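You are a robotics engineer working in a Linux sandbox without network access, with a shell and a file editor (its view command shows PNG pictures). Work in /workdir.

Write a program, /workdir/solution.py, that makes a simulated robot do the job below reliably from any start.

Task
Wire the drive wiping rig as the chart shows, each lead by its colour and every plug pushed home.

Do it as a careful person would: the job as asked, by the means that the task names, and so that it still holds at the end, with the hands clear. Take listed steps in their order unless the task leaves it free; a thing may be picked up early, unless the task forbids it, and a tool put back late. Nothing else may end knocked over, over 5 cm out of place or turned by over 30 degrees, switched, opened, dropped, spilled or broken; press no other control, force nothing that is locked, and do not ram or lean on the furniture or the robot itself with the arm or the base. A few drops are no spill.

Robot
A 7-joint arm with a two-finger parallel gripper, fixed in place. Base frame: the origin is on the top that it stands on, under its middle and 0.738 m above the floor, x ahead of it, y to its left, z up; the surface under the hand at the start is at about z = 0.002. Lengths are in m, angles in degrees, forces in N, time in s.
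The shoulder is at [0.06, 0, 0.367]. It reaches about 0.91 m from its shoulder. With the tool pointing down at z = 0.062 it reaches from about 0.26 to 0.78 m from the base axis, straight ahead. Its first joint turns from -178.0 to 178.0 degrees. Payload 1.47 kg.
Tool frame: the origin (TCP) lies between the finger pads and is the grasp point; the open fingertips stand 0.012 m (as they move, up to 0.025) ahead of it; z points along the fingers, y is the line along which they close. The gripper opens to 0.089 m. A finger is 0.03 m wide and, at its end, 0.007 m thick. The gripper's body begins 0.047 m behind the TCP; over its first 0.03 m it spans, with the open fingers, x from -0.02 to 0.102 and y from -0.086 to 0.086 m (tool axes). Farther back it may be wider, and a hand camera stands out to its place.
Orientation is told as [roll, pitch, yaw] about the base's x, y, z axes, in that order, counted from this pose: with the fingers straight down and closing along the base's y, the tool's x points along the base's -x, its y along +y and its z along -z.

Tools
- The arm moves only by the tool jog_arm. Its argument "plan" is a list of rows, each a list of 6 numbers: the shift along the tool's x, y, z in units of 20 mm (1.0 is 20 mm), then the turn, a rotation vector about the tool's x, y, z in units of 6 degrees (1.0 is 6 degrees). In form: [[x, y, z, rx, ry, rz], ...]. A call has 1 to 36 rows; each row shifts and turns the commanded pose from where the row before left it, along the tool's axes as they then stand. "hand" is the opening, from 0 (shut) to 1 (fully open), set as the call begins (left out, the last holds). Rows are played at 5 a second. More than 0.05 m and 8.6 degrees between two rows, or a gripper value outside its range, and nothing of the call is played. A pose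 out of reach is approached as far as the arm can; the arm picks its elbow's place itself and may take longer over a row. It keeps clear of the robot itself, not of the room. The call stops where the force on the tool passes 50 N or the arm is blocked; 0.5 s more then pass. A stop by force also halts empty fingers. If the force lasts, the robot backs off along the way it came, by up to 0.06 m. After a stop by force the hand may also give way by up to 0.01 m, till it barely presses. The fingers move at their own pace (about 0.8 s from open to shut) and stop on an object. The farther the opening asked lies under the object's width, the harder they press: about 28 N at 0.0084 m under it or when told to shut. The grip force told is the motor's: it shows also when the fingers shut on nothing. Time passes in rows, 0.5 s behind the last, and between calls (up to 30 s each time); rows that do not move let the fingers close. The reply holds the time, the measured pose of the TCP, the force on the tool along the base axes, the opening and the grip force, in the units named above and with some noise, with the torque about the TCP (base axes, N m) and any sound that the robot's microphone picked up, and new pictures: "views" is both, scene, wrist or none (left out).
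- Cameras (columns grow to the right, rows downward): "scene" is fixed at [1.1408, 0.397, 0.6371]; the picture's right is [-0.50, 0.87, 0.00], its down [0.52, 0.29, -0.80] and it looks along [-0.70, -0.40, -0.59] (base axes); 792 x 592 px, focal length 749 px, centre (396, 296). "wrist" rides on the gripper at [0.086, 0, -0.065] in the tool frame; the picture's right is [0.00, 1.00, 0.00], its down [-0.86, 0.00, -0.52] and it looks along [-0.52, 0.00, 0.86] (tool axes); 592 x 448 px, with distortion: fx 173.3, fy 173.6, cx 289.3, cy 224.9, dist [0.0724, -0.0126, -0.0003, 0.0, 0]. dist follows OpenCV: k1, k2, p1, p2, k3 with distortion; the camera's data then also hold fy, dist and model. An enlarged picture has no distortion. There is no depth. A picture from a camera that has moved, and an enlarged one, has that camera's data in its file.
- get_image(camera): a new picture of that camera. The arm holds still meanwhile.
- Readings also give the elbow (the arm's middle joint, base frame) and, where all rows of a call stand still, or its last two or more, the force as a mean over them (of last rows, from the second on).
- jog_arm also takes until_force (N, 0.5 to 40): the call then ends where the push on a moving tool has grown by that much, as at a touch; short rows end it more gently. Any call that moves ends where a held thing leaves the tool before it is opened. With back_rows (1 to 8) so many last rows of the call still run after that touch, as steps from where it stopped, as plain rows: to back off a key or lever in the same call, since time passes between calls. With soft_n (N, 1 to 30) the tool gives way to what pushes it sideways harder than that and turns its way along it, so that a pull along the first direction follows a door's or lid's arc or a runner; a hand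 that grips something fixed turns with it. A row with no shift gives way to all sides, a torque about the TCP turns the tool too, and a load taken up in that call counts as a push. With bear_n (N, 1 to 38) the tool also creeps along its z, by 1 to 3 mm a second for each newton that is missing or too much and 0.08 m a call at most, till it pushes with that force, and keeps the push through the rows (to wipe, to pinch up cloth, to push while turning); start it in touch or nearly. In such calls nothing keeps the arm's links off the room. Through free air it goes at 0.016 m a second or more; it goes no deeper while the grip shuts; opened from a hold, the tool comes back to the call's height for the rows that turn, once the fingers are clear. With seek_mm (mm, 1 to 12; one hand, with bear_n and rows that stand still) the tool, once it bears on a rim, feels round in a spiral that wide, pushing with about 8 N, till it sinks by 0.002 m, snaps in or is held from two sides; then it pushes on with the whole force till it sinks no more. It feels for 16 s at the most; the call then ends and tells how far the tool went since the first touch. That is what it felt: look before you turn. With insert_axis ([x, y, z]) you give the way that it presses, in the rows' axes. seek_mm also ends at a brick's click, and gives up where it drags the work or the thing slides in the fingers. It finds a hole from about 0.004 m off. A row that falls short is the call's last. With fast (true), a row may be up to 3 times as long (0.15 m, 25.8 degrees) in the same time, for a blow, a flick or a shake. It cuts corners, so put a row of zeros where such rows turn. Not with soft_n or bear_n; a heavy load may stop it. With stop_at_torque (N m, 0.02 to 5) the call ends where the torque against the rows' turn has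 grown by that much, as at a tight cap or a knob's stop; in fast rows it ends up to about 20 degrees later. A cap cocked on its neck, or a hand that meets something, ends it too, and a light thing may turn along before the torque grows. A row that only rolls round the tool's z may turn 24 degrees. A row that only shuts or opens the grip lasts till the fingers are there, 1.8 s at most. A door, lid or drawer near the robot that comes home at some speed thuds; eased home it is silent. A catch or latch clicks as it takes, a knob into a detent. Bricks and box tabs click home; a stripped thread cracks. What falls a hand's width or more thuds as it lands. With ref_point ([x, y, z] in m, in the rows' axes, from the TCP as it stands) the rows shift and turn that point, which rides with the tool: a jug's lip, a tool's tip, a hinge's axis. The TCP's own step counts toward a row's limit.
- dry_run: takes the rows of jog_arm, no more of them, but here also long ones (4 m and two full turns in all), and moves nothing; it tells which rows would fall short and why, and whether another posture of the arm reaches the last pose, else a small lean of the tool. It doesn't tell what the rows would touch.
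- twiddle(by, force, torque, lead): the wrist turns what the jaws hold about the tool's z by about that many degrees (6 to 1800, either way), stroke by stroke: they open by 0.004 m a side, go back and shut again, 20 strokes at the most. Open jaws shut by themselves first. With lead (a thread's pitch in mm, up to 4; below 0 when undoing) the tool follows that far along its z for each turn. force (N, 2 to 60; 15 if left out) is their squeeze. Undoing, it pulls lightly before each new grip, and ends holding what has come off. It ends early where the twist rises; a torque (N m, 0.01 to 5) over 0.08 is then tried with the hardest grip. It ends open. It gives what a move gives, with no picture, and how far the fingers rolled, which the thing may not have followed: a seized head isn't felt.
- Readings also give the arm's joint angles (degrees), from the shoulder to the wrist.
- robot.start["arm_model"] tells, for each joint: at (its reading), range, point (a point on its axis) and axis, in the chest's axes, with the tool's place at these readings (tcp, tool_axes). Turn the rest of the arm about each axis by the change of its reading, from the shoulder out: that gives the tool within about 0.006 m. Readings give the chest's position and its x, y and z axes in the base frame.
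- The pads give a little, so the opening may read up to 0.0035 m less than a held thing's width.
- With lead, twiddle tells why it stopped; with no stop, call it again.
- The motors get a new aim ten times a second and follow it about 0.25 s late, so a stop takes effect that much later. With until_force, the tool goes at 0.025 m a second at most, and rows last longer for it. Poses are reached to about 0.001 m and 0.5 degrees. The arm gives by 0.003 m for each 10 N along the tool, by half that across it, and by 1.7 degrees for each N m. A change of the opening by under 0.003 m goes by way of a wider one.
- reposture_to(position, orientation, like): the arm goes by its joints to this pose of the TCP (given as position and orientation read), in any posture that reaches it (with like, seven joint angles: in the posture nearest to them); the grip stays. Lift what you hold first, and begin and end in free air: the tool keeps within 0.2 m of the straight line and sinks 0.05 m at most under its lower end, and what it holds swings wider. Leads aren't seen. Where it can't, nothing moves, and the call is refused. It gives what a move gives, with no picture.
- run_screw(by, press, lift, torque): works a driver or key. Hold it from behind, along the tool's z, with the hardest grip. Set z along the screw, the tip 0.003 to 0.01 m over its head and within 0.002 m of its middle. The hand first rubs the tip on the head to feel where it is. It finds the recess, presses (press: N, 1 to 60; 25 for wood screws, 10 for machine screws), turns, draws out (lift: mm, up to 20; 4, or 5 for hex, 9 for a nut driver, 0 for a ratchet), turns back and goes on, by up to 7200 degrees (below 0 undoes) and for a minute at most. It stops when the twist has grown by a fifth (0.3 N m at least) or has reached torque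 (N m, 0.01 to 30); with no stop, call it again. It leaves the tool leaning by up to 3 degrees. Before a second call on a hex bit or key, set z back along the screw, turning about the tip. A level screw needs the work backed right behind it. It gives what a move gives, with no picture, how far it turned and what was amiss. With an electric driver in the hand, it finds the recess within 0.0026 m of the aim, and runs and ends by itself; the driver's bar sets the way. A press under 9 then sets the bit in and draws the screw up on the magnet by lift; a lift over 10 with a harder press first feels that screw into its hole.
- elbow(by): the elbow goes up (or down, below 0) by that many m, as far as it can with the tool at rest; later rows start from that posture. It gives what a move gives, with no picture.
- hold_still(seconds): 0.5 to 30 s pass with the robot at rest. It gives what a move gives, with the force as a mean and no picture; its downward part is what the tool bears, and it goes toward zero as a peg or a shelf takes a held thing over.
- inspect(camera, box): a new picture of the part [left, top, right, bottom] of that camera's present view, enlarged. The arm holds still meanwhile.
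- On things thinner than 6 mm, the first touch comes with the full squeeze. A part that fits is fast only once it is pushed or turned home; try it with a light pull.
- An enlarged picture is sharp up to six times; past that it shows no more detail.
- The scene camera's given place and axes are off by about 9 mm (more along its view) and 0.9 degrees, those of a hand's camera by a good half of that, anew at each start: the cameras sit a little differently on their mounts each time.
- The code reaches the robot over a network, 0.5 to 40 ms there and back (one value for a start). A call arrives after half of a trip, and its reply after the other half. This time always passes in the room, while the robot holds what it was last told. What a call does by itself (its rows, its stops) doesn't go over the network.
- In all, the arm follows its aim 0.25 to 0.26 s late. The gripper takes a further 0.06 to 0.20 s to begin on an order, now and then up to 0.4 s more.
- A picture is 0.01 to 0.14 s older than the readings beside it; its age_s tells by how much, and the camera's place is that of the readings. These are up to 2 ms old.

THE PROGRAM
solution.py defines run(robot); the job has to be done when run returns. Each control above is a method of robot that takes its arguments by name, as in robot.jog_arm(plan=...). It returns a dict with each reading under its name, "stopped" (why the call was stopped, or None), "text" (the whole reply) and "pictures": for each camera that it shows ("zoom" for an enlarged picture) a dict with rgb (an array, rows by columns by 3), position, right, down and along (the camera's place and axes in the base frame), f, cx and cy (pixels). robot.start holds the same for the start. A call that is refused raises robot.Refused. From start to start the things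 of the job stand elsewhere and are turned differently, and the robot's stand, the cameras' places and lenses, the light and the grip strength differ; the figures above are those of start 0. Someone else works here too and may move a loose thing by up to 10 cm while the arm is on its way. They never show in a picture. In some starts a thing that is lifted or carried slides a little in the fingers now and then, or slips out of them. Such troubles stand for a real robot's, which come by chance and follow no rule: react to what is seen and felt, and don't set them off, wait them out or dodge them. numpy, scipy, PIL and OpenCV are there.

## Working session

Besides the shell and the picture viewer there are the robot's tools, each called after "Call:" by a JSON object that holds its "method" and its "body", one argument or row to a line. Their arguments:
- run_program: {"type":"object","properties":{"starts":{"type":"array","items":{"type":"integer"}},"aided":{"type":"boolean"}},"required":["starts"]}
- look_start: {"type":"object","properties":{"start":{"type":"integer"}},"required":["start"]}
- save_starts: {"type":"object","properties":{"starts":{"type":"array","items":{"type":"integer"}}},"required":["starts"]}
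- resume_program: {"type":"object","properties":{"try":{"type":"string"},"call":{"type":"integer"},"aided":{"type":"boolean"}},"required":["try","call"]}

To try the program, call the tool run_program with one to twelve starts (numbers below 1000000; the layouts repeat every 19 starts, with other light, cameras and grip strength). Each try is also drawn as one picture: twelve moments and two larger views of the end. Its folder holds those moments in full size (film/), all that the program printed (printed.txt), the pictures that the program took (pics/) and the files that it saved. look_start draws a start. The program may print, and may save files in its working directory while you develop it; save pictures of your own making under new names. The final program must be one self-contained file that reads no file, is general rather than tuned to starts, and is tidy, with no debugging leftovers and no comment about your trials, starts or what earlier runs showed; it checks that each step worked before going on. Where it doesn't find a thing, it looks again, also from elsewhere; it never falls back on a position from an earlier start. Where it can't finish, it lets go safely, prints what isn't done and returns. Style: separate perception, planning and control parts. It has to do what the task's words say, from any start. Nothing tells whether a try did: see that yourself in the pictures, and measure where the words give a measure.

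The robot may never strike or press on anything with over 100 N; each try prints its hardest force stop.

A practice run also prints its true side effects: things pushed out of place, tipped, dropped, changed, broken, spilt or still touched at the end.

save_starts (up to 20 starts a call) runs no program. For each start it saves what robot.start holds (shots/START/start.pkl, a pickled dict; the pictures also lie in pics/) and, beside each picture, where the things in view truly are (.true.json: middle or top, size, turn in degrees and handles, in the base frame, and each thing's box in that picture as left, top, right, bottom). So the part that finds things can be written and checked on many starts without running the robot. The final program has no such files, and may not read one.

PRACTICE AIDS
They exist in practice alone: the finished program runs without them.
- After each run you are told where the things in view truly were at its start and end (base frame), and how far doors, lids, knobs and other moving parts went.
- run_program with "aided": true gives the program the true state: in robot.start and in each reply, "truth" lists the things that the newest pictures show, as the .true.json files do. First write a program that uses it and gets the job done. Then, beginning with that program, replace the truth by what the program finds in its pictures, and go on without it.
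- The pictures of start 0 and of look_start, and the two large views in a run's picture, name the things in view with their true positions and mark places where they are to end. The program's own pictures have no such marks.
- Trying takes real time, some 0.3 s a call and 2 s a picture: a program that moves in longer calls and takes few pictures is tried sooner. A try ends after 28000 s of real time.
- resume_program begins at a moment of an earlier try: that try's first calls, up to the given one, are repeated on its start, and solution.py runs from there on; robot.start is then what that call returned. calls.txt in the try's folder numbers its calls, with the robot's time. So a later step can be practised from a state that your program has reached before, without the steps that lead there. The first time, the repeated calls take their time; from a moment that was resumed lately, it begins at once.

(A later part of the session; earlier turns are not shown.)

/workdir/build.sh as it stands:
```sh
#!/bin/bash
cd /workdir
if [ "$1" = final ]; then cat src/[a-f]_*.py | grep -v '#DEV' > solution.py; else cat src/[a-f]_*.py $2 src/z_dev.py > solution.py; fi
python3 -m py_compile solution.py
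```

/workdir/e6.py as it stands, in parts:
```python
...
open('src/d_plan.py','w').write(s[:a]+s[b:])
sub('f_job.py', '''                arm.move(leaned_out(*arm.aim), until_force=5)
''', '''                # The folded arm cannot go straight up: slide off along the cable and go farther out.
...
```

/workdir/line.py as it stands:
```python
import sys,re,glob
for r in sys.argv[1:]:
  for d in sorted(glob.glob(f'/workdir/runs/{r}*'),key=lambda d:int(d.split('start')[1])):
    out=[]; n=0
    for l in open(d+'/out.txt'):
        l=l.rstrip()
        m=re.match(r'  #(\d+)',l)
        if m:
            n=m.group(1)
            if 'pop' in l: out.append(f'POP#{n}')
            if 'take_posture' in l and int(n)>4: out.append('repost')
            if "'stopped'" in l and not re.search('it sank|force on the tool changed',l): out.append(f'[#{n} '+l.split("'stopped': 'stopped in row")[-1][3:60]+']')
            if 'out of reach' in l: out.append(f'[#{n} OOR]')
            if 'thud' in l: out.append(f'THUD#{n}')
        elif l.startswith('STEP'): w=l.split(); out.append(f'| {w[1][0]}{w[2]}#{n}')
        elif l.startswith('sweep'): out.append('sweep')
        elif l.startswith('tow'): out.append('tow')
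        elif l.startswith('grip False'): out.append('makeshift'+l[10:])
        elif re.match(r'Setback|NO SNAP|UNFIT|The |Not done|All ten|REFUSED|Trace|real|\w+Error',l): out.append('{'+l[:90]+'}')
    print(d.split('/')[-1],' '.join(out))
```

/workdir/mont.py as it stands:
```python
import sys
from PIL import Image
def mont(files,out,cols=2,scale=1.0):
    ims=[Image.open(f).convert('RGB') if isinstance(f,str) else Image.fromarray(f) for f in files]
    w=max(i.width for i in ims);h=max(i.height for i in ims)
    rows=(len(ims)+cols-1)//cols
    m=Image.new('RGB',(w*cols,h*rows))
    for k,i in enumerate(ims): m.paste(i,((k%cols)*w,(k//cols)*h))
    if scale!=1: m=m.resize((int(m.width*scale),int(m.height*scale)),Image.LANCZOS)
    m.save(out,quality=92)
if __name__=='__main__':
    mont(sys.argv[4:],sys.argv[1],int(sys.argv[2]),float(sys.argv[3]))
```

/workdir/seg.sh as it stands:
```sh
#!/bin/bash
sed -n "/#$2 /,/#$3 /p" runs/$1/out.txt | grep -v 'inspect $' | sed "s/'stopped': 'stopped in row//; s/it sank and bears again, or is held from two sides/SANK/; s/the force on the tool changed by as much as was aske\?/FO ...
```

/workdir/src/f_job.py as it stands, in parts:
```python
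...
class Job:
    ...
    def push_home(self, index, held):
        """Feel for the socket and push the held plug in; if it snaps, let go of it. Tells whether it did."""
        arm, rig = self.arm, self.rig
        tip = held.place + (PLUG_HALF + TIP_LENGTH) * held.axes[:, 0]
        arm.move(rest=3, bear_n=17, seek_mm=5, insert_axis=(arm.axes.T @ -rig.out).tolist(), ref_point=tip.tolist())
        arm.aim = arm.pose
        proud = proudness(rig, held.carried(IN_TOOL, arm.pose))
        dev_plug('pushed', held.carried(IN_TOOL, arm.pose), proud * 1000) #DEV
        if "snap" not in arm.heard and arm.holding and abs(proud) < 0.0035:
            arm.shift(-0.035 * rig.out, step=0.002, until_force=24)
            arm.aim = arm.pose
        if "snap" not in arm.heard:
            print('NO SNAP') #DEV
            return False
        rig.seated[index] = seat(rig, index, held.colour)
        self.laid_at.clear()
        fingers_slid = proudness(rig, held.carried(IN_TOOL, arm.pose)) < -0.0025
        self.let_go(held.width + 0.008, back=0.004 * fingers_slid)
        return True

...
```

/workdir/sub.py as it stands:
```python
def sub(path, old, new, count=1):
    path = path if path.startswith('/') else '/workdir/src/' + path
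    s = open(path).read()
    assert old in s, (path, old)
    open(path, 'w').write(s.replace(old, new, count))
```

```bash
cd /workdir && ./seg.sh 027_start760140 181 208 | cut -c1-200; ./build.sh; python3 -m py_compile solution.py; awk 'length>120 && !/#DEV/' src/[a-f]_*.py
```

```text
 costs [('y', 3, (0.11)), ('y', 9, (0.11))]
STEP yellow 3 [ 23. 151. 9.] phi -50.0
 #182 travel/pick_up t302 p[ 422.3 -362.1 102.4] o[-0.1, -0.2, 175.1] F[0.5 0.1 0. ] g25.2 
sight yellow [ 416.4 -363.3 13.4] h175 pitch-19.3 roll1 a1.00
sweep [4. 0. 0.]
 #184 travel/come_down t304 p[ 416.3 -363.1 87.9] o[-0.1, -0.1, 175.1] F[-0.1 -0.4 -0.2] g0.0 
 #185 come_down/pick_up t307 p[ 419.8 -364.3 53.4] o[-0.1, -0.1, 175.6] F[ 0.2 0.9 -0.2] g0.0 
 #186 come_down/pick_up t308 p[ 419.8 -364.3 53.3] o[-0.1, -0.1, 175.6] F[ 0. -0.1 0.1] g20.2 
sight yellow [ 414.7 -363.4 11. ] h175 pitch-16.9 roll-0 a0.88
 #188 settle/line_up t309 p[ 417.6 -364.1 53.6] o[-0.1, -0.1, 175.1] F[-0.3 0. 0.9] g20.2 
 #189 settle/line_up t310 p[ 419. -363.7 53.7] o[-0.1, -0.1, 175.1] F[0.3 0.4 0.4] g20.2 
 #190 grasp/pick_up t312 p[ 418.9 -364.1 32.7] o[0.1, 0.3, 175.6] F[ 0.2 -0.7 0.3] g20.2 
 #191 grasp/pick_up t314 p[ 418.8 -364.2 32.7] o[0.1, 0.3, 175.6] F[-0. -0.2 0.2] g15.2 
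grip True 15.2
 #192 travel/carry t317 p[ 306.9 -342.4 88.7] o[0.0, -16.9, -134.9] F[-0.7 0.2 -0.1] g15.2 
 #193 travel/carry t318 p[ 280.5 -369.5 56.5] o[0.0, -16.9, -135.0] F[ 0.3 0.2 -0.1] g15.2 
expected yellow [ 273.2 -376.8 37. ] h-135 pitch0.3 roll0 a0.00
held yellow [ 273.8 -376.8 38. ] h-135 pitch0.9 roll-0 a0.66
 #195 settle/insert t319 p[ 273.4 -376.9 57.2] o[-0.2, -16.4, -134.9] F[ 0.1 -0.6 -0.7] g15.2 
 #196 push_home/insert t329 p[ 266.2 -382.5 52.9] o[0.1, -16.0, -134.4] F[ 5.2 5.8 -1.4] g14.8 { 3: SANK; ', 'went': [-0.003, -0.0017, -0.0038]}
pushed yellow [ 259.2 -389.7 33.3] h-134 pitch-0.6 roll0 a3.91
NO SNAP
 #197 back_out/insert t330 p[ 279.9 -368.1 52.3] o[0.0, -16.1, -134.4] F[ 0.7 -0.9 -0.7] g14.8 
 #198 settle/back_out t331 p[ 279.1 -369.5 57.1] o[0.2, -16.5, -135.0] F[ 0.3 -0.1 -0.2] g14.8 
expected yellow [ 271.9 -376.8 37.6] h-135 pitch-0.1 roll0 a0.00
held yellow [ 272.5 -376.8 38.1] h-135 pitch0.5 roll0 a0.66
 #200 settle/insert t332 p[ 273.1 -375.9 57. ] o[0.2, -16.5, -135.0] F[-0.2 0.3 -0.2] g14.8 
 #201 push_home/insert t341 p[ 266.3 -382.6 53.9] o[-0.1, -15.9, -134.4] F[ 5.9 5.6 -1.4] g14.8 { 3: SANK; ', 'went': [-0.0032, -0.0021, -0.0034]}
pushed yellow [ 259.2 -389.7 34.2] h-134 pitch-0.7 roll-0 a3.94
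NO SNAP
 #202 back_out/insert t342 p[ 280.6 -368.5 54.4] o[-0.2, -16.0, -134.4] F[-1. 0.2 -0.3] g14.8 
 #203 settle/back_out t343 p[ 278.7 -369.4 57.3] o[0.0, -16.4, -134.9] F[ 0. -0.7 -0.2] g14.8 
 #204 travel/carry t346 p[ 388.6 -359.9 47.3] o[0.3, 0.2, -134.8] F[ 0.1 1.1 -0.1] g14.8 
 #205 lay_down/wire t348 p[ 389.5 -357.3 34. ] o[0.3, 0.2, -134.8] F[0.2 0.4 0.1] g14.8 
 #206 let_go/lay_down t349 p[ 389.6 -357.3 34. ] o[-0.2, 0.1, -134.8] F[-0.4 -0. -0.1] g20.1 
 #207 rise/let_go t350 p[ 388.9 -358.1 88.7] o[-0.2, 0.1, -134.8] F[ 0.4 -0.3 0.5] g20.1 
 #208 travel/survey t352 p[ 290.4 -258.2 235.7] o[0.2, 0.2, -134.8] F[ 0.3 0.7 -0.5] g30.0 
```

```bash
cd /workdir && cat > ed.py <<'E'
from sub import sub
sub('f_job.py','arm.holding and abs(proud) < 0.0035:','arm.holding and -0.0035 < proud < 0.0055:')
E
python3 ed.py && ./build.sh && python3 -m py_compile solution.py && python3 -c "
print([s%19 for s in (760179,760040,760080,760100,760120,760180,760200,760220,760240,760260,760280,760300)])"
```

```text
[8, 2, 4, 5, 6, 9, 10, 11, 12, 13, 14, 15]
```

Call:
{"method": "run_program", "body": {
  "starts": [760179,760040,760080,760100,760120,760180,760200,760220,760240,760260,760280,760300]
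}}

```text
start 760179: the program ran to its end; ended at 416 s after 246 calls; force stops 0; side effects: none; picture: runs/028_start760179/film.png
truly, at the start (base frame, m): green data lead middle [0.752, 0.025, 0.005]; green lead plug middle [0.858, -0.056, 0.009], turned -144.0 degrees; green lead plug middle [0.796, -0.1, 0.01], turned -144.0 degrees; yellow power lead middle [0.643, 0.149, 0.005]; yellow lead plug middle [0.642, 0.016, 0.01], turned 163.0 degrees; yellow lead plug middle [0.57, 0.038, 0.01], turned 163.0 degrees; red power lead middle [0.507, 0.154, 0.005]; red lead plug middle [0.522, 0.022, 0.01], turned 170.0 degrees; red lead plug middle [0.447, 0.035, 0.01], turned 170.0 degrees; blue data lead middle [0.32, 0.165, 0.005]; blue lead plug middle [0.372, 0.071, 0.01], turned -143.0 degrees; blue lead plug middle [0.311, 0.026, 0.01], turned -143.0 degrees; white power lead middle [0.253, 0.233, 0.002]; white lead plug middle [0.263, 0.101, 0.01], turned 168.0 degrees; white lead plug middle [0.189, 0.116, 0.01], turned 168.0 degrees; wiring chart middle [0.441, -0.317, 0.135], turned 177.0 degrees
truly, at the end (base frame, m): green data lead middle [0.62, 0.074, 0.018]; green lead plug middle [0.653, -0.051, 0.038], turned 180.0 degrees; green lead plug middle [0.583, -0.051, 0.038], turned 180.0 degrees; yellow power lead middle [0.554, 0.053, 0.023]; yellow lead plug middle [0.697, -0.052, 0.038], turned -180.0 degrees; yellow lead plug middle [0.409, -0.052, 0.038], turned -180.0 degrees; red power lead middle [0.468, 0.073, 0.016]; red lead plug middle [0.507, -0.052, 0.038], turned -180.0 degrees; red lead plug middle [0.447, -0.051, 0.038], turned -179.0 degrees; blue data lead middle [0.436, 0.059, 0.02]; blue lead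 plug middle [0.545, -0.051, 0.038], turned -179.0 degrees; blue lead plug middle [0.301, -0.051, 0.038], turned 180.0 degrees; white power lead middle [0.317, 0.074, 0.019]; white lead plug middle [0.371, -0.052, 0.038], turned -180.0 degrees; white lead plug middle [0.257, -0.052, 0.038], turned -180.0 degrees; wiring chart middle [0.441, -0.317, 0.135], turned 177.0 degrees
truly, parts that move: parts box lid flap turns from 90 (shut) to 0 (open) degrees: 0 at the start, 0 to 0 on the way, 0 at the end

start 760040: the program ran to its end; ended at 415 s after 247 calls; force stops 0; side effects: none; picture: runs/028_start760040/film.png
truly, at the start (base frame, m): green data lead middle [0.753, 0.137, 0.005]; green lead plug middle [0.819, 0.021, 0.01], turned -166.0 degrees; green lead plug middle [0.745, 0.004, 0.01], turned -173.0 degrees; yellow power lead middle [0.648, 0.177, 0.005]; yellow lead plug middle [0.669, 0.055, 0.01], turned 173.0 degrees; yellow lead plug middle [0.604, 0.045, 0.01], turned 172.0 degrees; red power lead middle [0.453, 0.136, 0.005]; red lead plug middle [0.547, 0.042, 0.01], turned -152.0 degrees; red lead plug middle [0.481, 0.006, 0.01], turned -152.0 degrees; blue data lead middle [0.456, 0.218, 0.004]; blue lead plug middle [0.53, 0.107, 0.01], turned -163.0 degrees; blue lead plug middle [0.457, 0.085, 0.01], turned -164.0 degrees; white power lead middle [0.241, 0.138, 0.005]; white lead plug middle [0.292, 0.015, 0.01], turned -174.0 degrees; white lead plug middle [0.217, 0.007, 0.01], turned -174.0 degrees
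truly, at the end (base frame, m): green data lead middle [0.667, 0.074, 0.018]; green lead plug middle [0.703, -0.051, 0.038], turned 180.0 degrees; green lead plug middle [0.633, -0.051, 0.038], turned 180.0 degrees; yellow power lead middle [0.604, 0.053, 0.023]; yellow lead plug middle [0.747, -0.052, 0.038], turned -180.0 degrees; yellow lead plug middle [0.459, -0.052, 0.038], turned -180.0 degrees; red power lead middle [0.526, 0.074, 0.017]; red lead plug middle [0.557, -0.052, 0.038], turned -179.0 degrees; red lead plug middle [0.497, -0.052, 0.038], turned -179.0 degrees; blue data lead middle [0.473, 0.062, 0.022]; blue lead plug middle [0.595, -0.051, 0.038], turned -179.0 degrees; blue lead plug middle [0.351, -0.051, 0.038], turned 180.0 degrees; white power lead middle [0.365, 0.074, 0.019]; white lead plug middle [0.421, -0.052, 0.038], turned -180.0 degrees; white lead plug middle [0.307, -0.052, 0.038], turned -180.0 degrees; wiring chart middle [0.547, -0.305, 0.135], turned -180.0 degrees
truly, parts that move: parts box lid flap turns from 90 (shut) to 0 (open) degrees: 0 at the start, 0 to 0 on the way, 0 at the end

start 760080: the program ran to its end; ended at 432 s after 257 calls; force stops 0; side effects: none; picture: runs/028_start760080/film.png
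truly, at the start (base frame, m): green data lead middle [0.775, 0.115, 0.004]; green lead plug middle [0.816, -0.012, 0.01], turned -179.0 degrees; green lead plug middle [0.74, -0.014, 0.01], turned -179.0 degrees; yellow power lead middle [0.671, 0.028, 0.005]; yellow lead plug middle [0.679, -0.104, 0.01], turned 167.0 degrees; yellow lead plug middle [0.605, -0.087, 0.01], turned 167.0 degrees; red power lead middle [0.492, 0.062, 0.005]; red lead plug middle [0.546, -0.048, 0.01], turned -157.0 degrees; red lead plug middle [0.476, -0.078, 0.01], turned -157.0 degrees; blue data lead middle [0.372, 0.131, 0.003]; blue lead plug middle [0.447, 0.003, 0.01], turned -162.0 degrees; blue lead plug middle [0.353, 0.012, 0.01], turned -164.0 degrees; white power lead middle [0.29, 0.046, 0.005]; white lead plug middle [0.287, -0.087, 0.01], turned 161.0 degrees; white lead plug middle [0.215, -0.063, 0.01], turned 161.0 degrees
truly, at the end (base frame, m): green data lead middle [0.677, -0.026, 0.02]; green lead plug middle [0.703, -0.151, 0.038], turned 180.0 degrees; green lead plug middle [0.633, -0.151, 0.038], turned -180.0 degrees; yellow power lead middle [0.606, -0.048, 0.018]; yellow lead plug middle [0.747, -0.151, 0.037], turned -179.0 degrees; yellow lead plug middle [0.459, -0.152, 0.038], turned 179.0 degrees; red power lead middle [0.549, -0.03, 0.017]; red lead plug middle [0.557, -0.152, 0.038], turned -180.0 degrees; red lead plug middle [0.497, -0.152, 0.038], turned -180.0 degrees; blue data lead middle [0.472, -0.038, 0.02]; blue lead plug middle [0.595, -0.151, 0.038], turned -179.0 degrees; blue lead plug middle [0.351, -0.151, 0.038], turned 179.0 degrees; white power lead middle [0.369, -0.026, 0.019]; white lead plug middle [0.421, -0.151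, 0.038], turned -180.0 degrees; white lead plug middle [0.307, -0.152, 0.038], turned -180.0 degrees
truly, parts that move: parts box lid flap turns from 90 (shut) to 0 (open) degrees: 0 at the start, 0 to 0 on the way, 0 at the end

start 760100: the program ran to its end; ended at 376 s after 230 calls; force stops 0; side effects: none; picture: runs/028_start760100/film.png
truly, at the start (base frame, m): green data lead middle [0.757, 0.127, 0.005]; green lead plug middle [0.8, 0.0, 0.01], turned -178.0 degrees; green lead plug middle [0.724, -0.002, 0.01], turned -178.0 degrees; yellow power lead middle [0.716, 0.065, 0.006]; yellow lead plug middle [0.715, -0.062, 0.01], turned 166.0 degrees; yellow lead plug middle [0.641, -0.043, 0.01], turned 166.0 degrees; red power lead middle [0.549, 0.086, 0.005]; red lead plug middle [0.561, -0.046, 0.01], turned 169.0 degrees; red lead plug middle [0.487, -0.032, 0.01], turned 169.0 degrees; blue data lead middle [0.419, 0.081, 0.005]; blue lead plug middle [0.429, -0.052, 0.01], turned 167.0 degrees; blue lead plug middle [0.355, -0.035, 0.01], turned 167.0 degrees; white power lead middle [0.23, 0.102, 0.005]; white lead plug middle [0.297, -0.013, 0.01], turned -167.0 degrees; white lead plug middle [0.223, -0.031, 0.01], turned -167.0 degrees; wiring chart middle [0.548, -0.366, 0.135], turned 178.0 degrees
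truly, at the end (base frame, m): green data lead middle [0.615, -0.006, 0.029]; green lead plug middle [0.703, -0.101, 0.038], turned -179.0 degrees; green lead plug middle [0.633, -0.101, 0.038], turned -180.0 degrees; yellow power lead middle [0.602, -0.001, 0.019]; yellow lead plug middle [0.747, -0.102, 0.038], turned -179.0 degrees; yellow lead plug middle [0.459, -0.102, 0.038], turned -180.0 degrees; red power lead middle [0.518, 0.023, 0.016]; red lead plug middle [0.557, -0.102, 0.038], turned -179.0 degrees; red lead plug middle [0.497, -0.102, 0.038], turned -179.0 degrees; blue data lead middle [0.472, 0.012, 0.019]; blue lead plug middle [0.595, -0.101, 0.038], turned -180.0 degrees; blue lead plug middle [0.351, -0.101, 0.038], turned 180.0 degrees; white power lead middle [0.356, 0.009, 0.021]; white lead plug middle [0.307, -0.102, 0.038], turned -180.0 degrees; white lead plug middle [0.421, -0.102, 0.038], turned -180.0 degrees; wiring chart middle [0.548, -0.366, 0.135], turned 178.0 degrees

start 760120: the program ran to its end; ended at 485 s after 288 calls; force stops 0; side effects: none; picture: runs/028_start760120/film.png
truly, at the start (base frame, m): green data lead middle [0.729, 0.134, 0.006]; green lead plug middle [0.813, 0.031, 0.01], turned -161.0 degrees; green lead plug middle [0.742, 0.001, 0.01], turned -157.0 degrees; yellow power lead middle [0.701, 0.171, 0.005]; yellow lead plug middle [0.692, 0.039, 0.01], turned 160.0 degrees; yellow lead plug middle [0.62, 0.065, 0.01], turned 160.0 degrees; red power lead middle [0.55, 0.127, 0.005]; red lead plug middle [0.565, -0.005, 0.01], turned 170.0 degrees; red lead plug middle [0.49, 0.009, 0.01], turned 170.0 degrees; blue data lead middle [0.296, 0.133, 0.005]; blue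 lead plug middle [0.386, 0.036, 0.01], turned -160.0 degrees; blue lead plug middle [0.318, 0.002, 0.01], turned -154.0 degrees; white power lead middle [0.266, 0.16, 0.006]; white lead plug middle [0.268, 0.028, 0.01], turned 169.0 degrees; white lead plug middle [0.195, 0.047, 0.01], turned 165.0 degrees
truly, at the end (base frame, m): green data lead middle [0.686, 0.056, 0.019]; green lead plug middle [0.702, -0.051, 0.038], turned -177.0 degrees; green lead plug middle [0.633, -0.051, 0.038], turned 179.0 degrees; yellow power lead middle [0.613, 0.05, 0.022]; yellow lead plug middle [0.747, -0.052, 0.038], turned -180.0 degrees; yellow lead plug middle [0.459, -0.052, 0.038], turned 180.0 degrees; red power lead middle [0.49, 0.059, 0.018]; red lead plug middle [0.557, -0.052, 0.038], turned -180.0 degrees; red lead plug middle [0.497, -0.052, 0.038], turned -179.0 degrees; blue data lead middle [0.471, 0.062, 0.02]; blue lead plug middle [0.595, -0.051, 0.038], turned -179.0 degrees; blue lead plug middle [0.351, -0.051, 0.039], turned 179.0 degrees; white power lead middle [0.357, 0.073, 0.019]; white lead plug middle [0.421, -0.052, 0.038], turned -180.0 degrees; white lead plug middle [0.307, -0.052, 0.038], turned -179.0 degrees; wiring chart middle [0.507, -0.318, 0.135], turned 176.0 degrees
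truly, parts that move: parts box lid flap turns from 90 (shut) to 0 (open) degrees: 0 at the start, 0 to 0 on the way, 0 at the end

start 760180: the program ran to its end; ended at 419 s after 255 calls; force stops 0; side effects: none; picture: runs/028_start760180/film.png
truly, at the start (base frame, m): green data lead middle [0.809, 0.008, 0.005]; green lead plug middle [0.838, -0.122, 0.01], turned 176.0 degrees; green lead plug middle [0.762, -0.117, 0.01], turned 176.0 degrees; yellow power lead middle [0.657, 0.022, 0.005]; yellow lead plug middle [0.724, -0.093, 0.01], turned -166.0 degrees; yellow lead plug middle [0.65, -0.111, 0.01], turned -166.0 degrees; red power lead middle [0.537, 0.052, 0.005]; red lead plug middle [0.599, -0.066, 0.01], turned -169.0 degrees; red lead plug middle [0.525, -0.081, 0.01], turned -169.0 degrees; blue data lead middle [0.427, 0.108, 0.004]; blue lead plug middle [0.457, -0.022, 0.01], turned 177.0 degrees; blue lead plug middle [0.382, -0.017, 0.01], turned 177.0 degrees; white power lead middle [0.236, 0.04, 0.005]; white lead plug middle [0.265, -0.09, 0.01], turned 176.0 degrees; white lead plug middle [0.189, -0.085, 0.01], turned 176.0 degrees; wiring chart middle [0.564, -0.424, 0.135], turned -180.0 degrees
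truly, at the end (base frame, m): green data lead middle [0.66, -0.026, 0.02]; green lead plug middle [0.703, -0.151, 0.038], turned -180.0 degrees; green lead plug middle [0.633, -0.151, 0.038], turned 180.0 degrees; yellow power lead middle [0.601, -0.048, 0.022]; yellow lead plug middle [0.747, -0.152, 0.038], turned -180.0 degrees; yellow lead plug middle [0.459, -0.152, 0.038], turned -180.0 degrees; red power lead middle [0.523, -0.027, 0.017]; red lead plug middle [0.557, -0.152, 0.038], turned -180.0 degrees; red lead plug middle [0.497, -0.152, 0.038], turned -180.0 degrees; blue data lead middle [0.471, -0.038, 0.021]; blue lead plug middle [0.595, -0.151, 0.038], turned -179.0 degrees; blue lead plug middle [0.351, -0.151, 0.038], turned 180.0 degrees; white power lead middle [0.367, -0.026, 0.02]; white lead plug middle [0.421, -0.152, 0.038], turned -180.0 degrees; white lead plug middle [0.307, -0.152, 0.038], turned -180.0 degrees
truly, parts that move: parts box lid flap turns from 90 (shut) to 0 (open) degrees: 0 at the start, 0 to 0 on the way, 0 at the end

start 760200: the program ran to its end; ended at 347 s after 215 calls; force stops 0; side effects: none; picture: runs/028_start760200/film.png
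truly, at the start (base frame, m): green data lead middle [0.673, 0.206, 0.005]; green lead plug middle [0.752, 0.095, 0.01], turned -159.0 degrees; green lead plug middle [0.691, 0.083, 0.01], turned -150.0 degrees; yellow power lead middle [0.61, 0.12, 0.006]; yellow lead plug middle [0.684, 0.011, 0.01], turned -161.0 degrees; yellow lead plug middle [0.611, -0.014, 0.01], turned -163.0 degrees; red power lead middle [0.45, 0.108, 0.009]; red lead plug middle [0.55, 0.025, 0.01], turned -146.0 degrees; red lead plug middle [0.488, -0.018, 0.01], turned -146.0 degrees; blue data lead middle [0.426, 0.187, 0.005]; blue lead plug middle [0.416, 0.054, 0.01], turned 159.0 degrees; blue lead plug middle [0.346, 0.081, 0.01], turned 160.0 degrees; white power lead middle [0.3, 0.128, 0.005]; white lead plug middle [0.315, -0.004, 0.01], turned 172.0 degrees; white lead plug middle [0.24, 0.01, 0.01], turned 169.0 degrees
truly, at the end (base frame, m): green data lead middle [0.623, 0.049, 0.024]; green lead plug middle [0.703, -0.051, 0.038], turned -180.0 degrees; green lead plug middle [0.633, -0.051, 0.038], turned -179.0 degrees; yellow power lead middle [0.606, 0.053, 0.024]; yellow lead plug middle [0.747, -0.052, 0.038], turned -179.0 degrees; yellow lead plug middle [0.459, -0.052, 0.038], turned 180.0 degrees; red power lead middle [0.526, 0.072, 0.019]; red lead plug middle [0.557, -0.052, 0.038], turned -180.0 degrees; red lead plug middle [0.497, -0.052, 0.038], turned -180.0 degrees; blue data lead middle [0.472, 0.062, 0.023]; blue lead plug middle [0.595, -0.051, 0.038], turned -180.0 degrees; blue lead plug middle [0.351, -0.051, 0.038], turned 180.0 degrees; white power lead middle [0.367, 0.074, 0.019]; white lead plug middle [0.421, -0.052, 0.038],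 turned -180.0 degrees; white lead plug middle [0.307, -0.052, 0.038], turned 180.0 degrees; wiring chart middle [0.461, -0.316, 0.135], turned -176.0 degrees
truly, parts that move: parts box lid flap turns from 90 (shut) to 0 (open) degrees: 0 at the start, 0 to 0 on the way, 0 at the end

start 760220: the program ran to its end; ended at 720 s after 449 calls; force stops 0; side effects: none; picture: runs/028_start760220/film.png
truly, at the start (base frame, m): green data lead middle [0.565, -0.516, 0.005]; green lead plug middle [0.584, -0.647, 0.01], turned 171.0 degrees; green lead plug middle [0.509, -0.636, 0.01], turned 171.0 degrees; yellow power lead middle [0.541, -0.367, 0.006]; yellow lead plug middle [0.485, -0.487, 0.01], turned 138.0 degrees; yellow lead plug middle [0.428, -0.437, 0.01], turned 138.0 degrees; red power lead middle [0.49, -0.366, 0.005]; red lead plug middle [0.432, -0.486, 0.01], turned 138.0 degrees; red lead plug middle [0.376, -0.435, 0.01], turned 138.0 degrees; blue data lead middle [0.365, -0.28, 0.005]; blue lead plug middle [0.246, -0.341, 0.01], turned 100.0 degrees; blue lead plug middle [0.233, -0.266, 0.01], turned 100.0 degrees; white power lead middle [0.279, -0.138, 0.005]; white lead plug middle [0.186, -0.234, 0.01], turned 119.0 degrees; white lead plug middle [0.149, -0.167, 0.01], turned 119.0 degrees; wiring chart middle [0.074, -0.596, 0.135], turned 138.0 degrees
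truly, at the end (base frame, m): green data lead middle [0.482, -0.46, 0.021]; green lead plug middle [0.376, -0.519, 0.038], turned 135.0 degrees; green lead plug middle [0.426, -0.569, 0.038], turned 135.0 degrees; yellow power lead middle [0.426, -0.423, 0.023]; yellow lead plug middle [0.456, -0.6, 0.038], turned 136.0 degrees; yellow lead plug middle [0.253, -0.396, 0.038], turned 135.0 degrees; red power lead middle [0.382, -0.351, 0.02]; red lead plug middle [0.322, -0.466, 0.038], turned 135.0 degrees; red lead plug middle [0.28, -0.423, 0.038], turned 135.0 degrees; blue data lead middle [0.333, -0.305, 0.021]; blue lead plug middle [0.328, -0.453, 0.014], turned 141.0 degrees; blue lead plug middle [0.177, -0.32, 0.038], turned 134.0 degrees; white power lead middle [0.275, -0.241, 0.019]; white lead plug middle [0.226, -0.369, 0.038], turned 136.0 degrees; white lead plug middle [0.145, -0.289, 0.038], turned 135.0 degrees; wiring chart middle [0.074, -0.596, 0.135], turned 138.0 degrees
truly, parts that move: parts box left lid wing turns from 90 (shut) to 0 (open) degrees: 0 at the start, 0 to 0 on the way, 0 at the end

start 760240: the program ran to its end; ended at 402 s after 240 calls; force stops 0; side effects: none; picture: runs/028_start760240/film.png
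truly, at the start (base frame, m): green data lead middle [0.764, -0.003, 0.005]; green lead plug middle [0.848, -0.106, 0.01], turned -158.0 degrees; green lead plug middle [0.778, -0.135, 0.01], turned -158.0 degrees; yellow power lead middle [0.609, 0.035, 0.005]; yellow lead plug middle [0.608, -0.097, 0.01], turned 163.0 degrees; yellow lead plug middle [0.535, -0.075, 0.01], turned 163.0 degrees; red power lead middle [0.677, -0.039, 0.008]; red lead plug middle [0.686, -0.167, 0.01], turned 172.0 degrees; red lead plug middle [0.61, -0.157, 0.01], turned 172.0 degrees; blue data lead middle [0.365, -0.01, 0.005]; blue lead plug middle [0.417, -0.132, 0.01], turned -174.0 degrees; blue lead plug middle [0.341, -0.141, 0.01], turned -174.0 degrees; white power lead middle [0.243, -0.014, 0.005]; white lead plug middle [0.298, -0.135, 0.01], turned -172.0 degrees; white lead plug middle [0.223, -0.145, 0.01], turned -172.0 degrees
truly, at the end (base frame, m): green data lead middle [0.669, -0.076, 0.018]; green lead plug middle [0.703, -0.201, 0.038], turned 180.0 degrees; green lead plug middle [0.633, -0.201, 0.038], turned 179.0 degrees; yellow power lead middle [0.601, -0.097, 0.025]; yellow lead plug middle [0.747, -0.202, 0.038], turned -180.0 degrees; yellow lead plug middle [0.459, -0.202, 0.038], turned -180.0 degrees; red power lead middle [0.484, -0.096, 0.024]; red lead plug middle [0.557, -0.202, 0.038], turned -179.0 degrees; red lead plug middle [0.497, -0.202, 0.038], turned -179.0 degrees; blue data lead middle [0.466, -0.089, 0.019]; blue lead plug middle [0.595, -0.201, 0.038], turned -180.0 degrees; blue lead plug middle [0.351, -0.201, 0.038], turned 179.0 degrees; white power lead middle [0.369, -0.076, 0.019]; white lead plug middle [0.421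, -0.202, 0.038], turned -180.0 degrees; white lead plug middle [0.307, -0.202, 0.038], turned -180.0 degrees
truly, parts that move: parts box lid flap turns from 90 (shut) to 0 (open) degrees: 0 at the start, 0 to 0 on the way, 0 at the end

start 760260: the program ran to its end; ended at 435 s after 260 calls; force stops 0; side effects: none; picture: runs/028_start760260/film.png
truly, at the start (base frame, m): green data lead middle [0.617, -0.368, 0.003]; green lead plug middle [0.554, -0.485, 0.01], turned 135.0 degrees; green lead plug middle [0.5, -0.432, 0.01], turned 135.0 degrees; yellow power lead middle [0.485, -0.406, 0.005]; yellow lead plug middle [0.43, -0.527, 0.01], turned 139.0 degrees; yellow lead plug middle [0.372, -0.477, 0.01], turned 139.0 degrees; red power lead middle [0.377, -0.283, 0.005]; red lead plug middle [0.352, -0.414, 0.01], turned 152.0 degrees; red lead plug middle [0.284, -0.378, 0.01], turned 152.0 degrees; blue data lead middle [0.31, -0.207, 0.005]; blue lead plug middle [0.261, -0.331, 0.01], turned 142.0 degrees; blue lead plug middle [0.202, -0.285, 0.01], turned 142.0 degrees; white power lead middle [0.257, -0.117, 0.005]; white lead plug middle [0.189, -0.232, 0.01], turned 133.0 degrees; white lead plug middle [0.138, -0.177, 0.01], turned 133.0 degrees; wiring chart middle [0.13, -0.648, 0.135], turned 133.0 degrees
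truly, at the end (base frame, m): green data lead middle [0.479, -0.446, 0.017]; green lead plug middle [0.426, -0.568, 0.038], turned 135.0 degrees; green lead plug middle [0.376, -0.519, 0.038], turned 135.0 degrees; yellow power lead middle [0.429, -0.424, 0.024]; yellow lead plug middle [0.457, -0.6, 0.038], turned 136.0 degrees; yellow lead plug middle [0.253, -0.396, 0.038], turned 135.0 degrees; red power lead middle [0.382, -0.35, 0.017]; red lead plug middle [0.322, -0.466, 0.038], turned 135.0 degrees; red lead plug middle [0.28, -0.423, 0.038], turned 136.0 degrees; blue data lead middle [0.337, -0.321, 0.021]; blue lead plug middle [0.349, -0.492, 0.038], turned 136.0 degrees; blue lead plug middle [0.177, -0.32, 0.038], turned 134.0 degrees; white power lead middle [0.275, -0.241, 0.02]; white lead plug middle [0.226, -0.369, 0.038], turned 135.0 degrees; white lead plug middle [0.145, -0.289, 0.038], turned 135.0 degrees; wiring chart middle [0.13, -0.648, 0.135], turned 133.0 degrees
truly, parts that move: parts box left lid wing turns from 90 (shut) to 0 (open) degrees: 0 at the start, 0 to 0 on the way, 0 at the end; parts box right lid wing turns from 90 (shut) to 0 (open) degrees: 0 at the start, 0 to 0 on the way, 0 at the end

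start 760280: the program ran to its end; ended at 416 s after 239 calls; force stops 0; side effects: none; picture: runs/028_start760280/film.png
truly, at the start (base frame, m): green data lead middle [0.777, -0.015, 0.005]; green lead plug middle [0.882, -0.097, 0.01], turned -144.0 degrees; green lead plug middle [0.82, -0.141, 0.01], turned -144.0 degrees; yellow power lead middle [0.643, 0.067, 0.006]; yellow lead plug middle [0.693, -0.055, 0.01], turned -173.0 degrees; yellow lead plug middle [0.617, -0.063, 0.01], turned -176.0 degrees; red power lead middle [0.544, 0.085, 0.006]; red lead plug middle [0.562, -0.046, 0.01], turned 176.0 degrees; red lead plug middle [0.487, -0.036, 0.01], turned 172.0 degrees; blue data lead middle [0.336, 0.11, 0.005]; blue lead plug middle [0.434, 0.021, 0.01], turned -149.0 degrees; blue lead plug middle [0.369, -0.018, 0.01], turned -149.0 degrees; white power lead middle [0.236, 0.163, 0.005]; white lead plug middle [0.298, 0.047, 0.01], turned -173.0 degrees; white lead plug middle [0.215, 0.028, 0.01], turned -175.0 degrees; wiring chart middle [0.52, -0.366, 0.135], turned -177.0 degrees
truly, at the end (base frame, m): green data lead middle [0.652, 0.014, 0.019]; green lead plug middle [0.633, -0.101, 0.038], turned -180.0 degrees; green lead plug middle [0.703, -0.101, 0.038], turned -180.0 degrees; yellow power lead middle [0.598, 0.001, 0.019]; yellow lead plug middle [0.747, -0.102, 0.038], turned -179.0 degrees; yellow lead plug middle [0.459, -0.102, 0.038], turned 180.0 degrees; red power lead middle [0.527, 0.023, 0.017]; red lead plug middle [0.557, -0.102, 0.038], turned -180.0 degrees; red lead plug middle [0.497, -0.102, 0.038], turned -180.0 degrees; blue data lead middle [0.47, 0.012, 0.019]; blue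 lead plug middle [0.595, -0.101, 0.037], turned -180.0 degrees; blue lead plug middle [0.351, -0.101, 0.038], turned 180.0 degrees; white power lead middle [0.361, 0.024, 0.018]; white lead plug middle [0.421, -0.102, 0.038], turned -180.0 degrees; white lead plug middle [0.307, -0.102, 0.038], turned -180.0 degrees; wiring chart middle [0.52, -0.366, 0.135], turned -177.0 degrees

start 760300: the program ran to its end; ended at 354 s after 226 calls; force stops 0; side effects: none; picture: runs/028_start760300/film.png
truly, at the start (base frame, m): green data lead middle [0.462, 0.526, 0.004]; green lead plug middle [0.592, 0.534, 0.01], turned -100.0 degrees; green lead plug middle [0.579, 0.459, 0.01], turned -101.0 degrees; yellow power lead middle [0.425, 0.46, 0.007]; yellow lead plug middle [0.552, 0.419, 0.01], turned -123.0 degrees; yellow lead plug middle [0.508, 0.357, 0.01], turned -124.0 degrees; red power lead middle [0.453, 0.385, 0.007]; red lead plug middle [0.569, 0.319, 0.01], turned -136.0 degrees; red lead plug middle [0.513, 0.267, 0.01], turned -136.0 degrees; blue data lead middle [0.332, 0.416, 0.006]; blue lead plug middle [0.421, 0.319, 0.01], turned -151.0 degrees; blue lead plug middle [0.354, 0.284, 0.01], turned -154.0 degrees; white power lead middle [0.137, 0.173, 0.005]; white lead plug middle [0.263, 0.128, 0.01], turned -126.0 degrees; white lead plug middle [0.218, 0.067, 0.01], turned -126.0 degrees
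truly, at the end (base frame, m): green data lead middle [0.51, 0.363, 0.028]; green lead plug middle [0.639, 0.355, 0.038], turned -134.0 degrees; green lead plug middle [0.59, 0.305, 0.038], turned -134.0 degrees; yellow power lead middle [0.496, 0.357, 0.019]; yellow lead plug middle [0.671, 0.385, 0.038], turned -134.0 degrees; yellow lead plug middle [0.467, 0.182, 0.038], turned -135.0 degrees; red power lead middle [0.42, 0.31, 0.016]; red lead plug middle [0.536, 0.251, 0.038], turned -134.0 degrees; red lead plug middle [0.494, 0.209, 0.038], turned -135.0 degrees; blue data lead middle [0.395, 0.272, 0.023]; blue lead plug middle [0.563, 0.279, 0.039], turned -134.0 degrees; blue lead plug middle [0.391, 0.106, 0.038], turned -136.0 degrees; white power lead middle [0.315, 0.207, 0.018]; white lead plug middle [0.44, 0.155, 0.038], turned -135.0 degrees; white lead plug middle [0.36, 0.074, 0.038], turned -135.0 degrees; wiring chart middle [0.702, 0.032, 0.135], turned -134.0 degrees
truly, parts that move: parts box lid flap turns from 90 (shut) to 0 (open) degrees: 0 at the start, 0 to 0 on the way, 0 at the end
```

```bash
cd /workdir && python3 line.py 028 | cut -c1-1500; ls runs/028_start760220/map_* | tr '\n' ' '
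```

```text
028_start760040 | g7#21 | g8#41 makeshift 19.7 | g8#57 | w2#75 | w0#95 | b6#114 sweep | b1#137 sweep | r5#160 sweep | r4#180 | y9#202 | y3#220 sweep {All ten plugs are home.} {real time 631}
028_start760080 | b1#21 sweep | r4#41 | r5#59 | y9#78 | y3#98 | b6#118 | g7#139 sweep {NO SNAP} {NO SNAP} | g8#171 | g7#192 | w2#213 | w0#233 {All ten plugs are home.} {real time 618}
028_start760100 | r4#21 | r5#39 | b1#57 | b6#75 | w0#93 | w2#111 makeshift 15.2 repost | w2#129 | y9#148 | y3#167 | g8#186 | g7#205 sweep {All ten plugs are home.} {real time 547}
028_start760120 | r4#21 | r5#39 | w2#60 | w0#80 | b6#100 | b1#121 sweep makeshift 17.8 | b1#139 | g7#159 {NO SNAP} {NO SNAP} | y3#188 tow | g8#204 | g7#222 | y9#241 sweep | y3#262 {All ten plugs are home.} {real time 727}
028_start760179 | r4#21 | r5#39 | g7#57 | w2#75 sweep | w0#95 | g8#113 makeshift 17.9 | b1#128 repost | b6#150 sweep {Setback: the blue plug has moved.} | b6#161 sweep | g8#182 | y9#201 sweep | y3#222 sweep {All ten plugs are home.} {real time 628}
028_start760180 | r4#20 | r5#42 | w2#64 | w0#82 tow | w0#96 | b1#115 | b6#136 sweep | y3#157 | g7#175 | y9#195 | g8#215 tow | g8#230 {All ten plugs are home.} {real time 598}
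028_start760200 | r5#21 | r4#39 | w2#58 | w0#76 | b1#96 | y9#114 | y3#132 | b6#151 sweep | g8#172 | g7#191 sweep {All ten plugs are home.} {real time 527}
028_start760220 | g8#21 tow | b1#36 | g8#54 makeshift 18.1 | b6#69 | w2#89 | w0#109 tow | w0#123 repost | r4#144 sweep | r5#166 | g7#187 sweep {Setback: the cables over the green plug do not give way.} | g7#197 sweep {Setback: the cables over the green plug do not give way.} | g7#207 tow | g8#221 tow | y9#237 | y3#255 sweep POP#268 {Setback: the hand was stopped on its way.} {The red plug in socket 6 is seated anew.} POP#284 | b6#300 {Setback: no way to get hold of the blue lead.} | y3#304 sweep | b6#324 {Setback: no way to get hold of the blue lead.} | g7#328 sweep | g8#349 | b6#370 {Setback: no way to get hold of the blue lead.} | b6#374 {Setback: no way to get hold of the blue lead.} repost | b6#384 {Setback: no way to get hold of the blue lead.} | b6#388 {Setback: no way to get hold of the blue lead.} | b6#392 {Setback: no way to get hold of the blue lead.} | b6#400 {Setback: no way to get hold of the blue lead.} | b6#404 {Setback: no way to get hold of the blue lead.} | b6#412 {Setback: no way to get hold of the blue lead.} | b6#420 {Setback: no way to get hold of the blue lead.} | b6#428 {Setback: no way to get hold of the blue lead.} | b6#432 {Setback: no way to get hold of the blue lead.} | b6#436 {Setback: no way to get hold of the blue lead.} | b6#444 {Setback: no way to get hold of the blue lead.} | b6#448 {Setback: no way to get hold of the blue lead.} {Not done: socket 7 from the blue dock's end lacks its blue plug.} {real time 1113}
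028_start760240 repost | r5#23 | r4#41 | g7#60 | g8#80 makeshift 18.6 | g8#97 | b1#115 | b6#134 | w2#152 | w0#173 | y3#192 sweep | y9#213 sweep {All ten plugs are home.} {real time 564}
028_start760260 | b1#21 | r4#41 | r5#61 | w0#82 tow repost | y9#100 | g8#121 sweep | g7#142 | y3#163 tow | b6#177 | y3#195 sweep | w2#217 | w0#235 {All ten plugs are home.} {real time 611}
028_start760280 | r4#21 | r5#40 | w2#60 sweep | w0#80 repost | b1#101 | y9#119 | y3#137 | b6#156 sweep | g8#177 tow | g7#192 sweep | g8#213 sweep {All ten plugs are home.} {real time 639}
028_start760300 | r4#21 | r5#40 | w2#58 | w0#78 | y9#99 | y3#118 | g8#138 | g7#157 sweep | b1#179 sweep | b6#200 sweep {All ten plugs are home.} {real time 545}
runs/028_start760220/map_021.png runs/028_start760220/map_036.png runs/028_start760220/map_054.png runs/028_start760220/map_069.png runs/028_start760220/map_089.png runs/028_start760220/map_109.png runs/028_start760220/map_123.png runs/028_start760220/map_144.png runs/028_start760220/map_166.png runs/028_start760220/map_187.png runs/028_start760220/map_197.png runs/028_start760220/map_207.png runs/028_start760220/map_221.png runs/028_start760220/map_237.png runs/028_start760220/map_255.png runs/028_start760220/map_300.png runs/028_start760220/map_304.png runs/028_start760220/map_324.png runs/028_start760220/map_328.png runs/028_start760220/map_349.png runs/028_start760220/map_370.png runs/028_start760220/map_374.png runs/028_start760220/map_378.png runs/028_start760220/map_384.png runs/028_start760220/map_388.png runs/028_start760220/map_392.png runs/028_start760220/map_396.png runs/028_start760220/map_400.png runs/028_start760220/map_404.png runs/028_start760220/map_408.png runs/028_start760220/map_412.png runs/028_start760220/map_416.png runs/028_start760220/map_420.png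 runs/028_start760220/map_424.png runs/028_start760220/map_428.png runs/028_start760220/map_432.png runs/028_start760220/map_436.png runs/028_start760220/map_440.png runs/028_start760220/map_444.png runs/028_start760220/map_448.png 
```

```bash
cd /workdir && R=runs/028_start760220; python3 mont.py v/m.jpg 3 0.55 $R/map_{069,187,207,237,255,300,304,370,448}.png; ./seg.sh 028_start760220 255 300 | cut -c1-200; ls $R/film
```

```text
 costs [('g', 7, (0.74)), ('g', 8, (0.75)), ('y', 3, (-0.11))]
STEP yellow 3 [59. 99. 10.] phi 6.0
 #256 travel/pick_up t441 p[ 407.1 -420.1 101.7] o[-0.4, 0.1, -129.1] F[ 0.2 -0.5 -0.5] g24.7 
sight yellow [ 405.3 -421.4 15.4] h-127 pitch-25.1 roll3 a0.86
sweep [-0. 10. 0.]
 #258 travel/come_down t443 p[ 415. -423.4 91. ] o[-0.1, -0.1, -126.9] F[-0.3 0.2 0.5] g0.0 
 #259 come_down/pick_up t446 p[ 408.8 -417.7 55.7] o[0.0, -0.2, -127.0] F[-0.5 -0.3 0.8] g0.0 
 #260 come_down/pick_up t447 p[ 408.5 -417.6 55.6] o[-0.1, -0.2, -127.0] F[-0.1 0.2 -0. ] g20.6 
sight yellow [ 401.6 -426.1 8.6] h-126 pitch-22.3 roll0 a0.76
 #262 settle/line_up t448 p[ 404.5 -422.5 55.7] o[0.3, 0.2, -126.1] F[ 0.7 -0.2 0. ] g20.6 
sight yellow [ 400.9 -427.2 7.3] h-125 pitch-21.8 roll0 a0.75
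 #264 settle/line_up t449 p[ 402.8 -424.2 55.6] o[-0.1, -0.2, -125.6] F[-0.4 0.2 0.9] g20.6 
 #265 grasp/pick_up t451 p[ 403. -424.3 35.2] o[0.0, -0.3, -125.5] F[-2.2 -1.5 2.9] g21.4 
 #266 grasp/pick_up t457 p[ 402.5 -424.2 34.8] o[0.0, -0.1, -125.4] F[-2.1 -1.1 2.9] g16.2 
grip True 16.2
 #267 pick_up/wire t459 p[ 404.3 -421.3 39. ] o[0.1, 0.0, -125.4] F[-0.3 -0.5 -0.5] g16.2 { 6: FORCE'}
 #268 travel/carry t465 p[ 348.9 -376.6 85.4] o[0.2, -12.5, -130.6] F[ 3.1 -7.6 -2.2] g16.2 { 6: FORCE', 'heard': 'pop'}
Setback: the hand was stopped on its way.
 #269 recover/wire_all t466 p[ 354. -373.3 85.5] o[0.3, -12.6, -130.7] F[ 0.5 -5.5 -3.3] g16.2 
 #270 recover/wire_all t466 p[ 354. -372.1 85.5] o[0.1, -12.5, -130.7] F[ 0.4 -1.2 0.5] g16.2 { 1: FORCE'}
 #271 let_go/recover t467 p[ 353.8 -371.5 85.4] o[-0.3, -12.2, -130.6] F[-0. -0.3 -0. ] g20.7 
 #272 travel/sight_seats t470 p[ 175.5 -332.2 116.2] o[-0.1, 0.0, -135.1] F[ 0. 0. -0.4] g88.7 
seat 0 proud -0.1 white [ 148.1 -285.4 38.3] h-134 pitch1.1 roll-1 a0.92
seat 1 proud 0.3 blue [ 179.7 -316.4 38.5] h-135 pitch0.1 roll1 a1.00
seat 2 proud 0.2 white [ 228.8 -365.6 38.4] h-135 pitch0.8 roll1 a0.82
 #274 travel/sight_seats t472 p[ 293.2 -452.5 116.1] o[-0.2, -0.1, -135.1] F[ 0.5 -1.3 0.5] g88.7 
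seat 3 proud 0.0 yellow [ 255.8 -392.8 38.4] h-135 pitch0.0 roll0 a0.00
seat 4 proud 0.2 red [ 282.7 -419.5 38.4] h-134 pitch0.8 roll-1 a0.97
seat 5 proud 1.5 red [ 325.1 -459.8 38.2] h-131 pitch0.1 roll-1 a0.90
seat 6 proud 0.0 blue [ 352.1 -488.9 38.4] h-135 pitch0.0 roll0 a0.00
 #276 travel/sight_seats t474 p[ 411. -570.4 115. ] o[-0.2, 0.0, -135.1] F[0.5 0.5 0. ] g88.7 
seat 7 proud 0.0 green [ 379. -515.8 38.4] h-135 pitch0.0 roll0 a0.00
seat 8 proud -4.0 green [ 425.7 -568. 38.4] h-135 pitch0.0 roll0 a0.38
seat 9 proud -0.3 yellow [ 459.3 -596.3 38.5] h-136 pitch1.6 roll6 a0.95
 #278 travel/sight_seats t475 p[ 339.9 -501. 115.2] o[-0.1, -0.1, -135.1] F[0.5 0.2 0.3] g88.7 
seat 6 proud 6.1 blue [ 356.2 -484.4 38.4] h-134 pitch-0.0 roll-0 a0.06
The red plug in socket 6 is seated anew.
 #280 travel/come_down t477 p[ 327. -457. 73.6] o[0.2, 0.2, -131.1] F[ 0.3 -0.4 0.2] g21.2 
 #281 settle/reseat t478 p[ 328.2 -456.7 73.7] o[0.2, 0.2, -131.1] F[ 0.4 -0.5 -0.5] g21.2 
 #282 grasp/reseat t480 p[ 327.6 -456.6 55.8] o[0.2, 0.2, -131.1] F[ 0.6 -0.3 -0.8] g21.2 
 #283 grasp/reseat t482 p[ 328.2 -456.9 55.9] o[-0.1, -0.2, -131.0] F[ 1.6 -0.6 0.2] g15.2 
 #284 back_out/reseat t483 p[ 341.7 -441. 55.8] o[0.0, 0.0, -131.1] F[0.4 0.2 0.6] g15.2 {'heard': 'pop'}
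 #285 settle/back_out t484 p[ 343.5 -443.2 56. ] o[0.1, -0.1, -134.8] F[-0.1 0.5 0.3] g15.2 
expected red [ 340.6 -446.2 38.3] h-135 pitch-0.0 roll0 a0.00
held red [ 339.7 -446.3 38.2] h-135 pitch0.2 roll0 a0.90
 #287 settle/insert t485 p[ 337.6 -449.6 55.8] o[0.0, -0.1, -134.8] F[-1.1 -0.4 0.6] g15.2 
 #288 push_home/insert t493 p[ 328.4 -459.3 56.1] o[-0.3, 0.6, -134.6] F[4.9 6.1 1. ] g15.2 { 3: SANK; ', 'went': [-0.0047, -0.0052, 0.0], 'heard': 'snap'}
pushed red [ 325.5 -462.1 38.4] h-135 pitch-0.7 roll-0 a0.23
 #289 let_go/push_home t494 p[ 328.5 -459.3 56.1] o[-0.3, 0.6, -134.6] F[ 0.4 0.1 -0.2] g22.7 
 #290 rise/let_go t495 p[ 327.7 -459. 88.9] o[-0.3, 0.6, -134.6] F[ 0. -0.5 -1.1] g22.7 
 #291 travel/sight_seats t496 p[ 411.8 -571. 115.7] o[0.0, -0.1, -135.1] F[ 0. 0.7 -0.2] g88.8 
seat 7 proud 0.0 green [ 379. -515.8 38.4] h-135 pitch0.0 roll0 a0.00
seat 8 proud -3.8 green [ 426. -568. 38.4] h-135 pitch0.0 roll0 a0.38
seat 9 proud -0.1 yellow [ 459.3 -596.1 38.5] h-135 pitch0.9 roll6 a0.96
 #293 travel/sight_seats t498 p[ 292. -451.6 114.6] o[0.1, -0.2, -135.1] F[-0.2 0.5 -0.3] g88.8 
seat 3 proud 0.0 yellow [ 255.8 -392.8 38.4] h-135 pitch0.0 roll0 a0.00
seat 4 proud 0.1 red [ 282.8 -419.6 38.4] h-134 pitch0.7 roll-1 a0.96
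seat 5 proud -0.2 red [ 325. -462.2 38.3] h-136 pitch0.6 roll1 a0.95
seat 6 proud 0.0 blue [ 352.1 -488.9 38.4] h-135 pitch0.0 roll0 a0.00
 #295 travel/sight_seats t500 p[ 176.8 -334.1 114.1] o[-0.1, 0.1, -134.6] F[-1.4 0.1 -1.9] g88.8 
seat 0 proud -0.3 white [ 148. -285.6 38.3] h-134 pitch1.1 roll-1 a0.92
seat 1 proud 0.1 blue [ 179.5 -316.6 38.5] h-136 pitch0.2 roll0 a1.00
seat 2 proud -0.1 white [ 228.7 -365.8 38.4] h-135 pitch0.7 roll1 a0.87
 #297 travel/survey t502 p[ 286. -259.5 235.1] o[0.0, 0.0, -134.7] F[0.1 0. 0. ] g29.8 
 #299 travel/survey t506 p[ 500. -471.1 238.4] o[-0.1, 0.0, -134.7] F[ 0.3 1.5 -0.3] g29.8 
00_0s.png
01_32s.png
02_72s.png
03_101s.png
04_130s.png
05_170s.png
06_238s.png
07_302s.png
08_376s.png
09_465s.png
10_644s.png
11_720s.png
```

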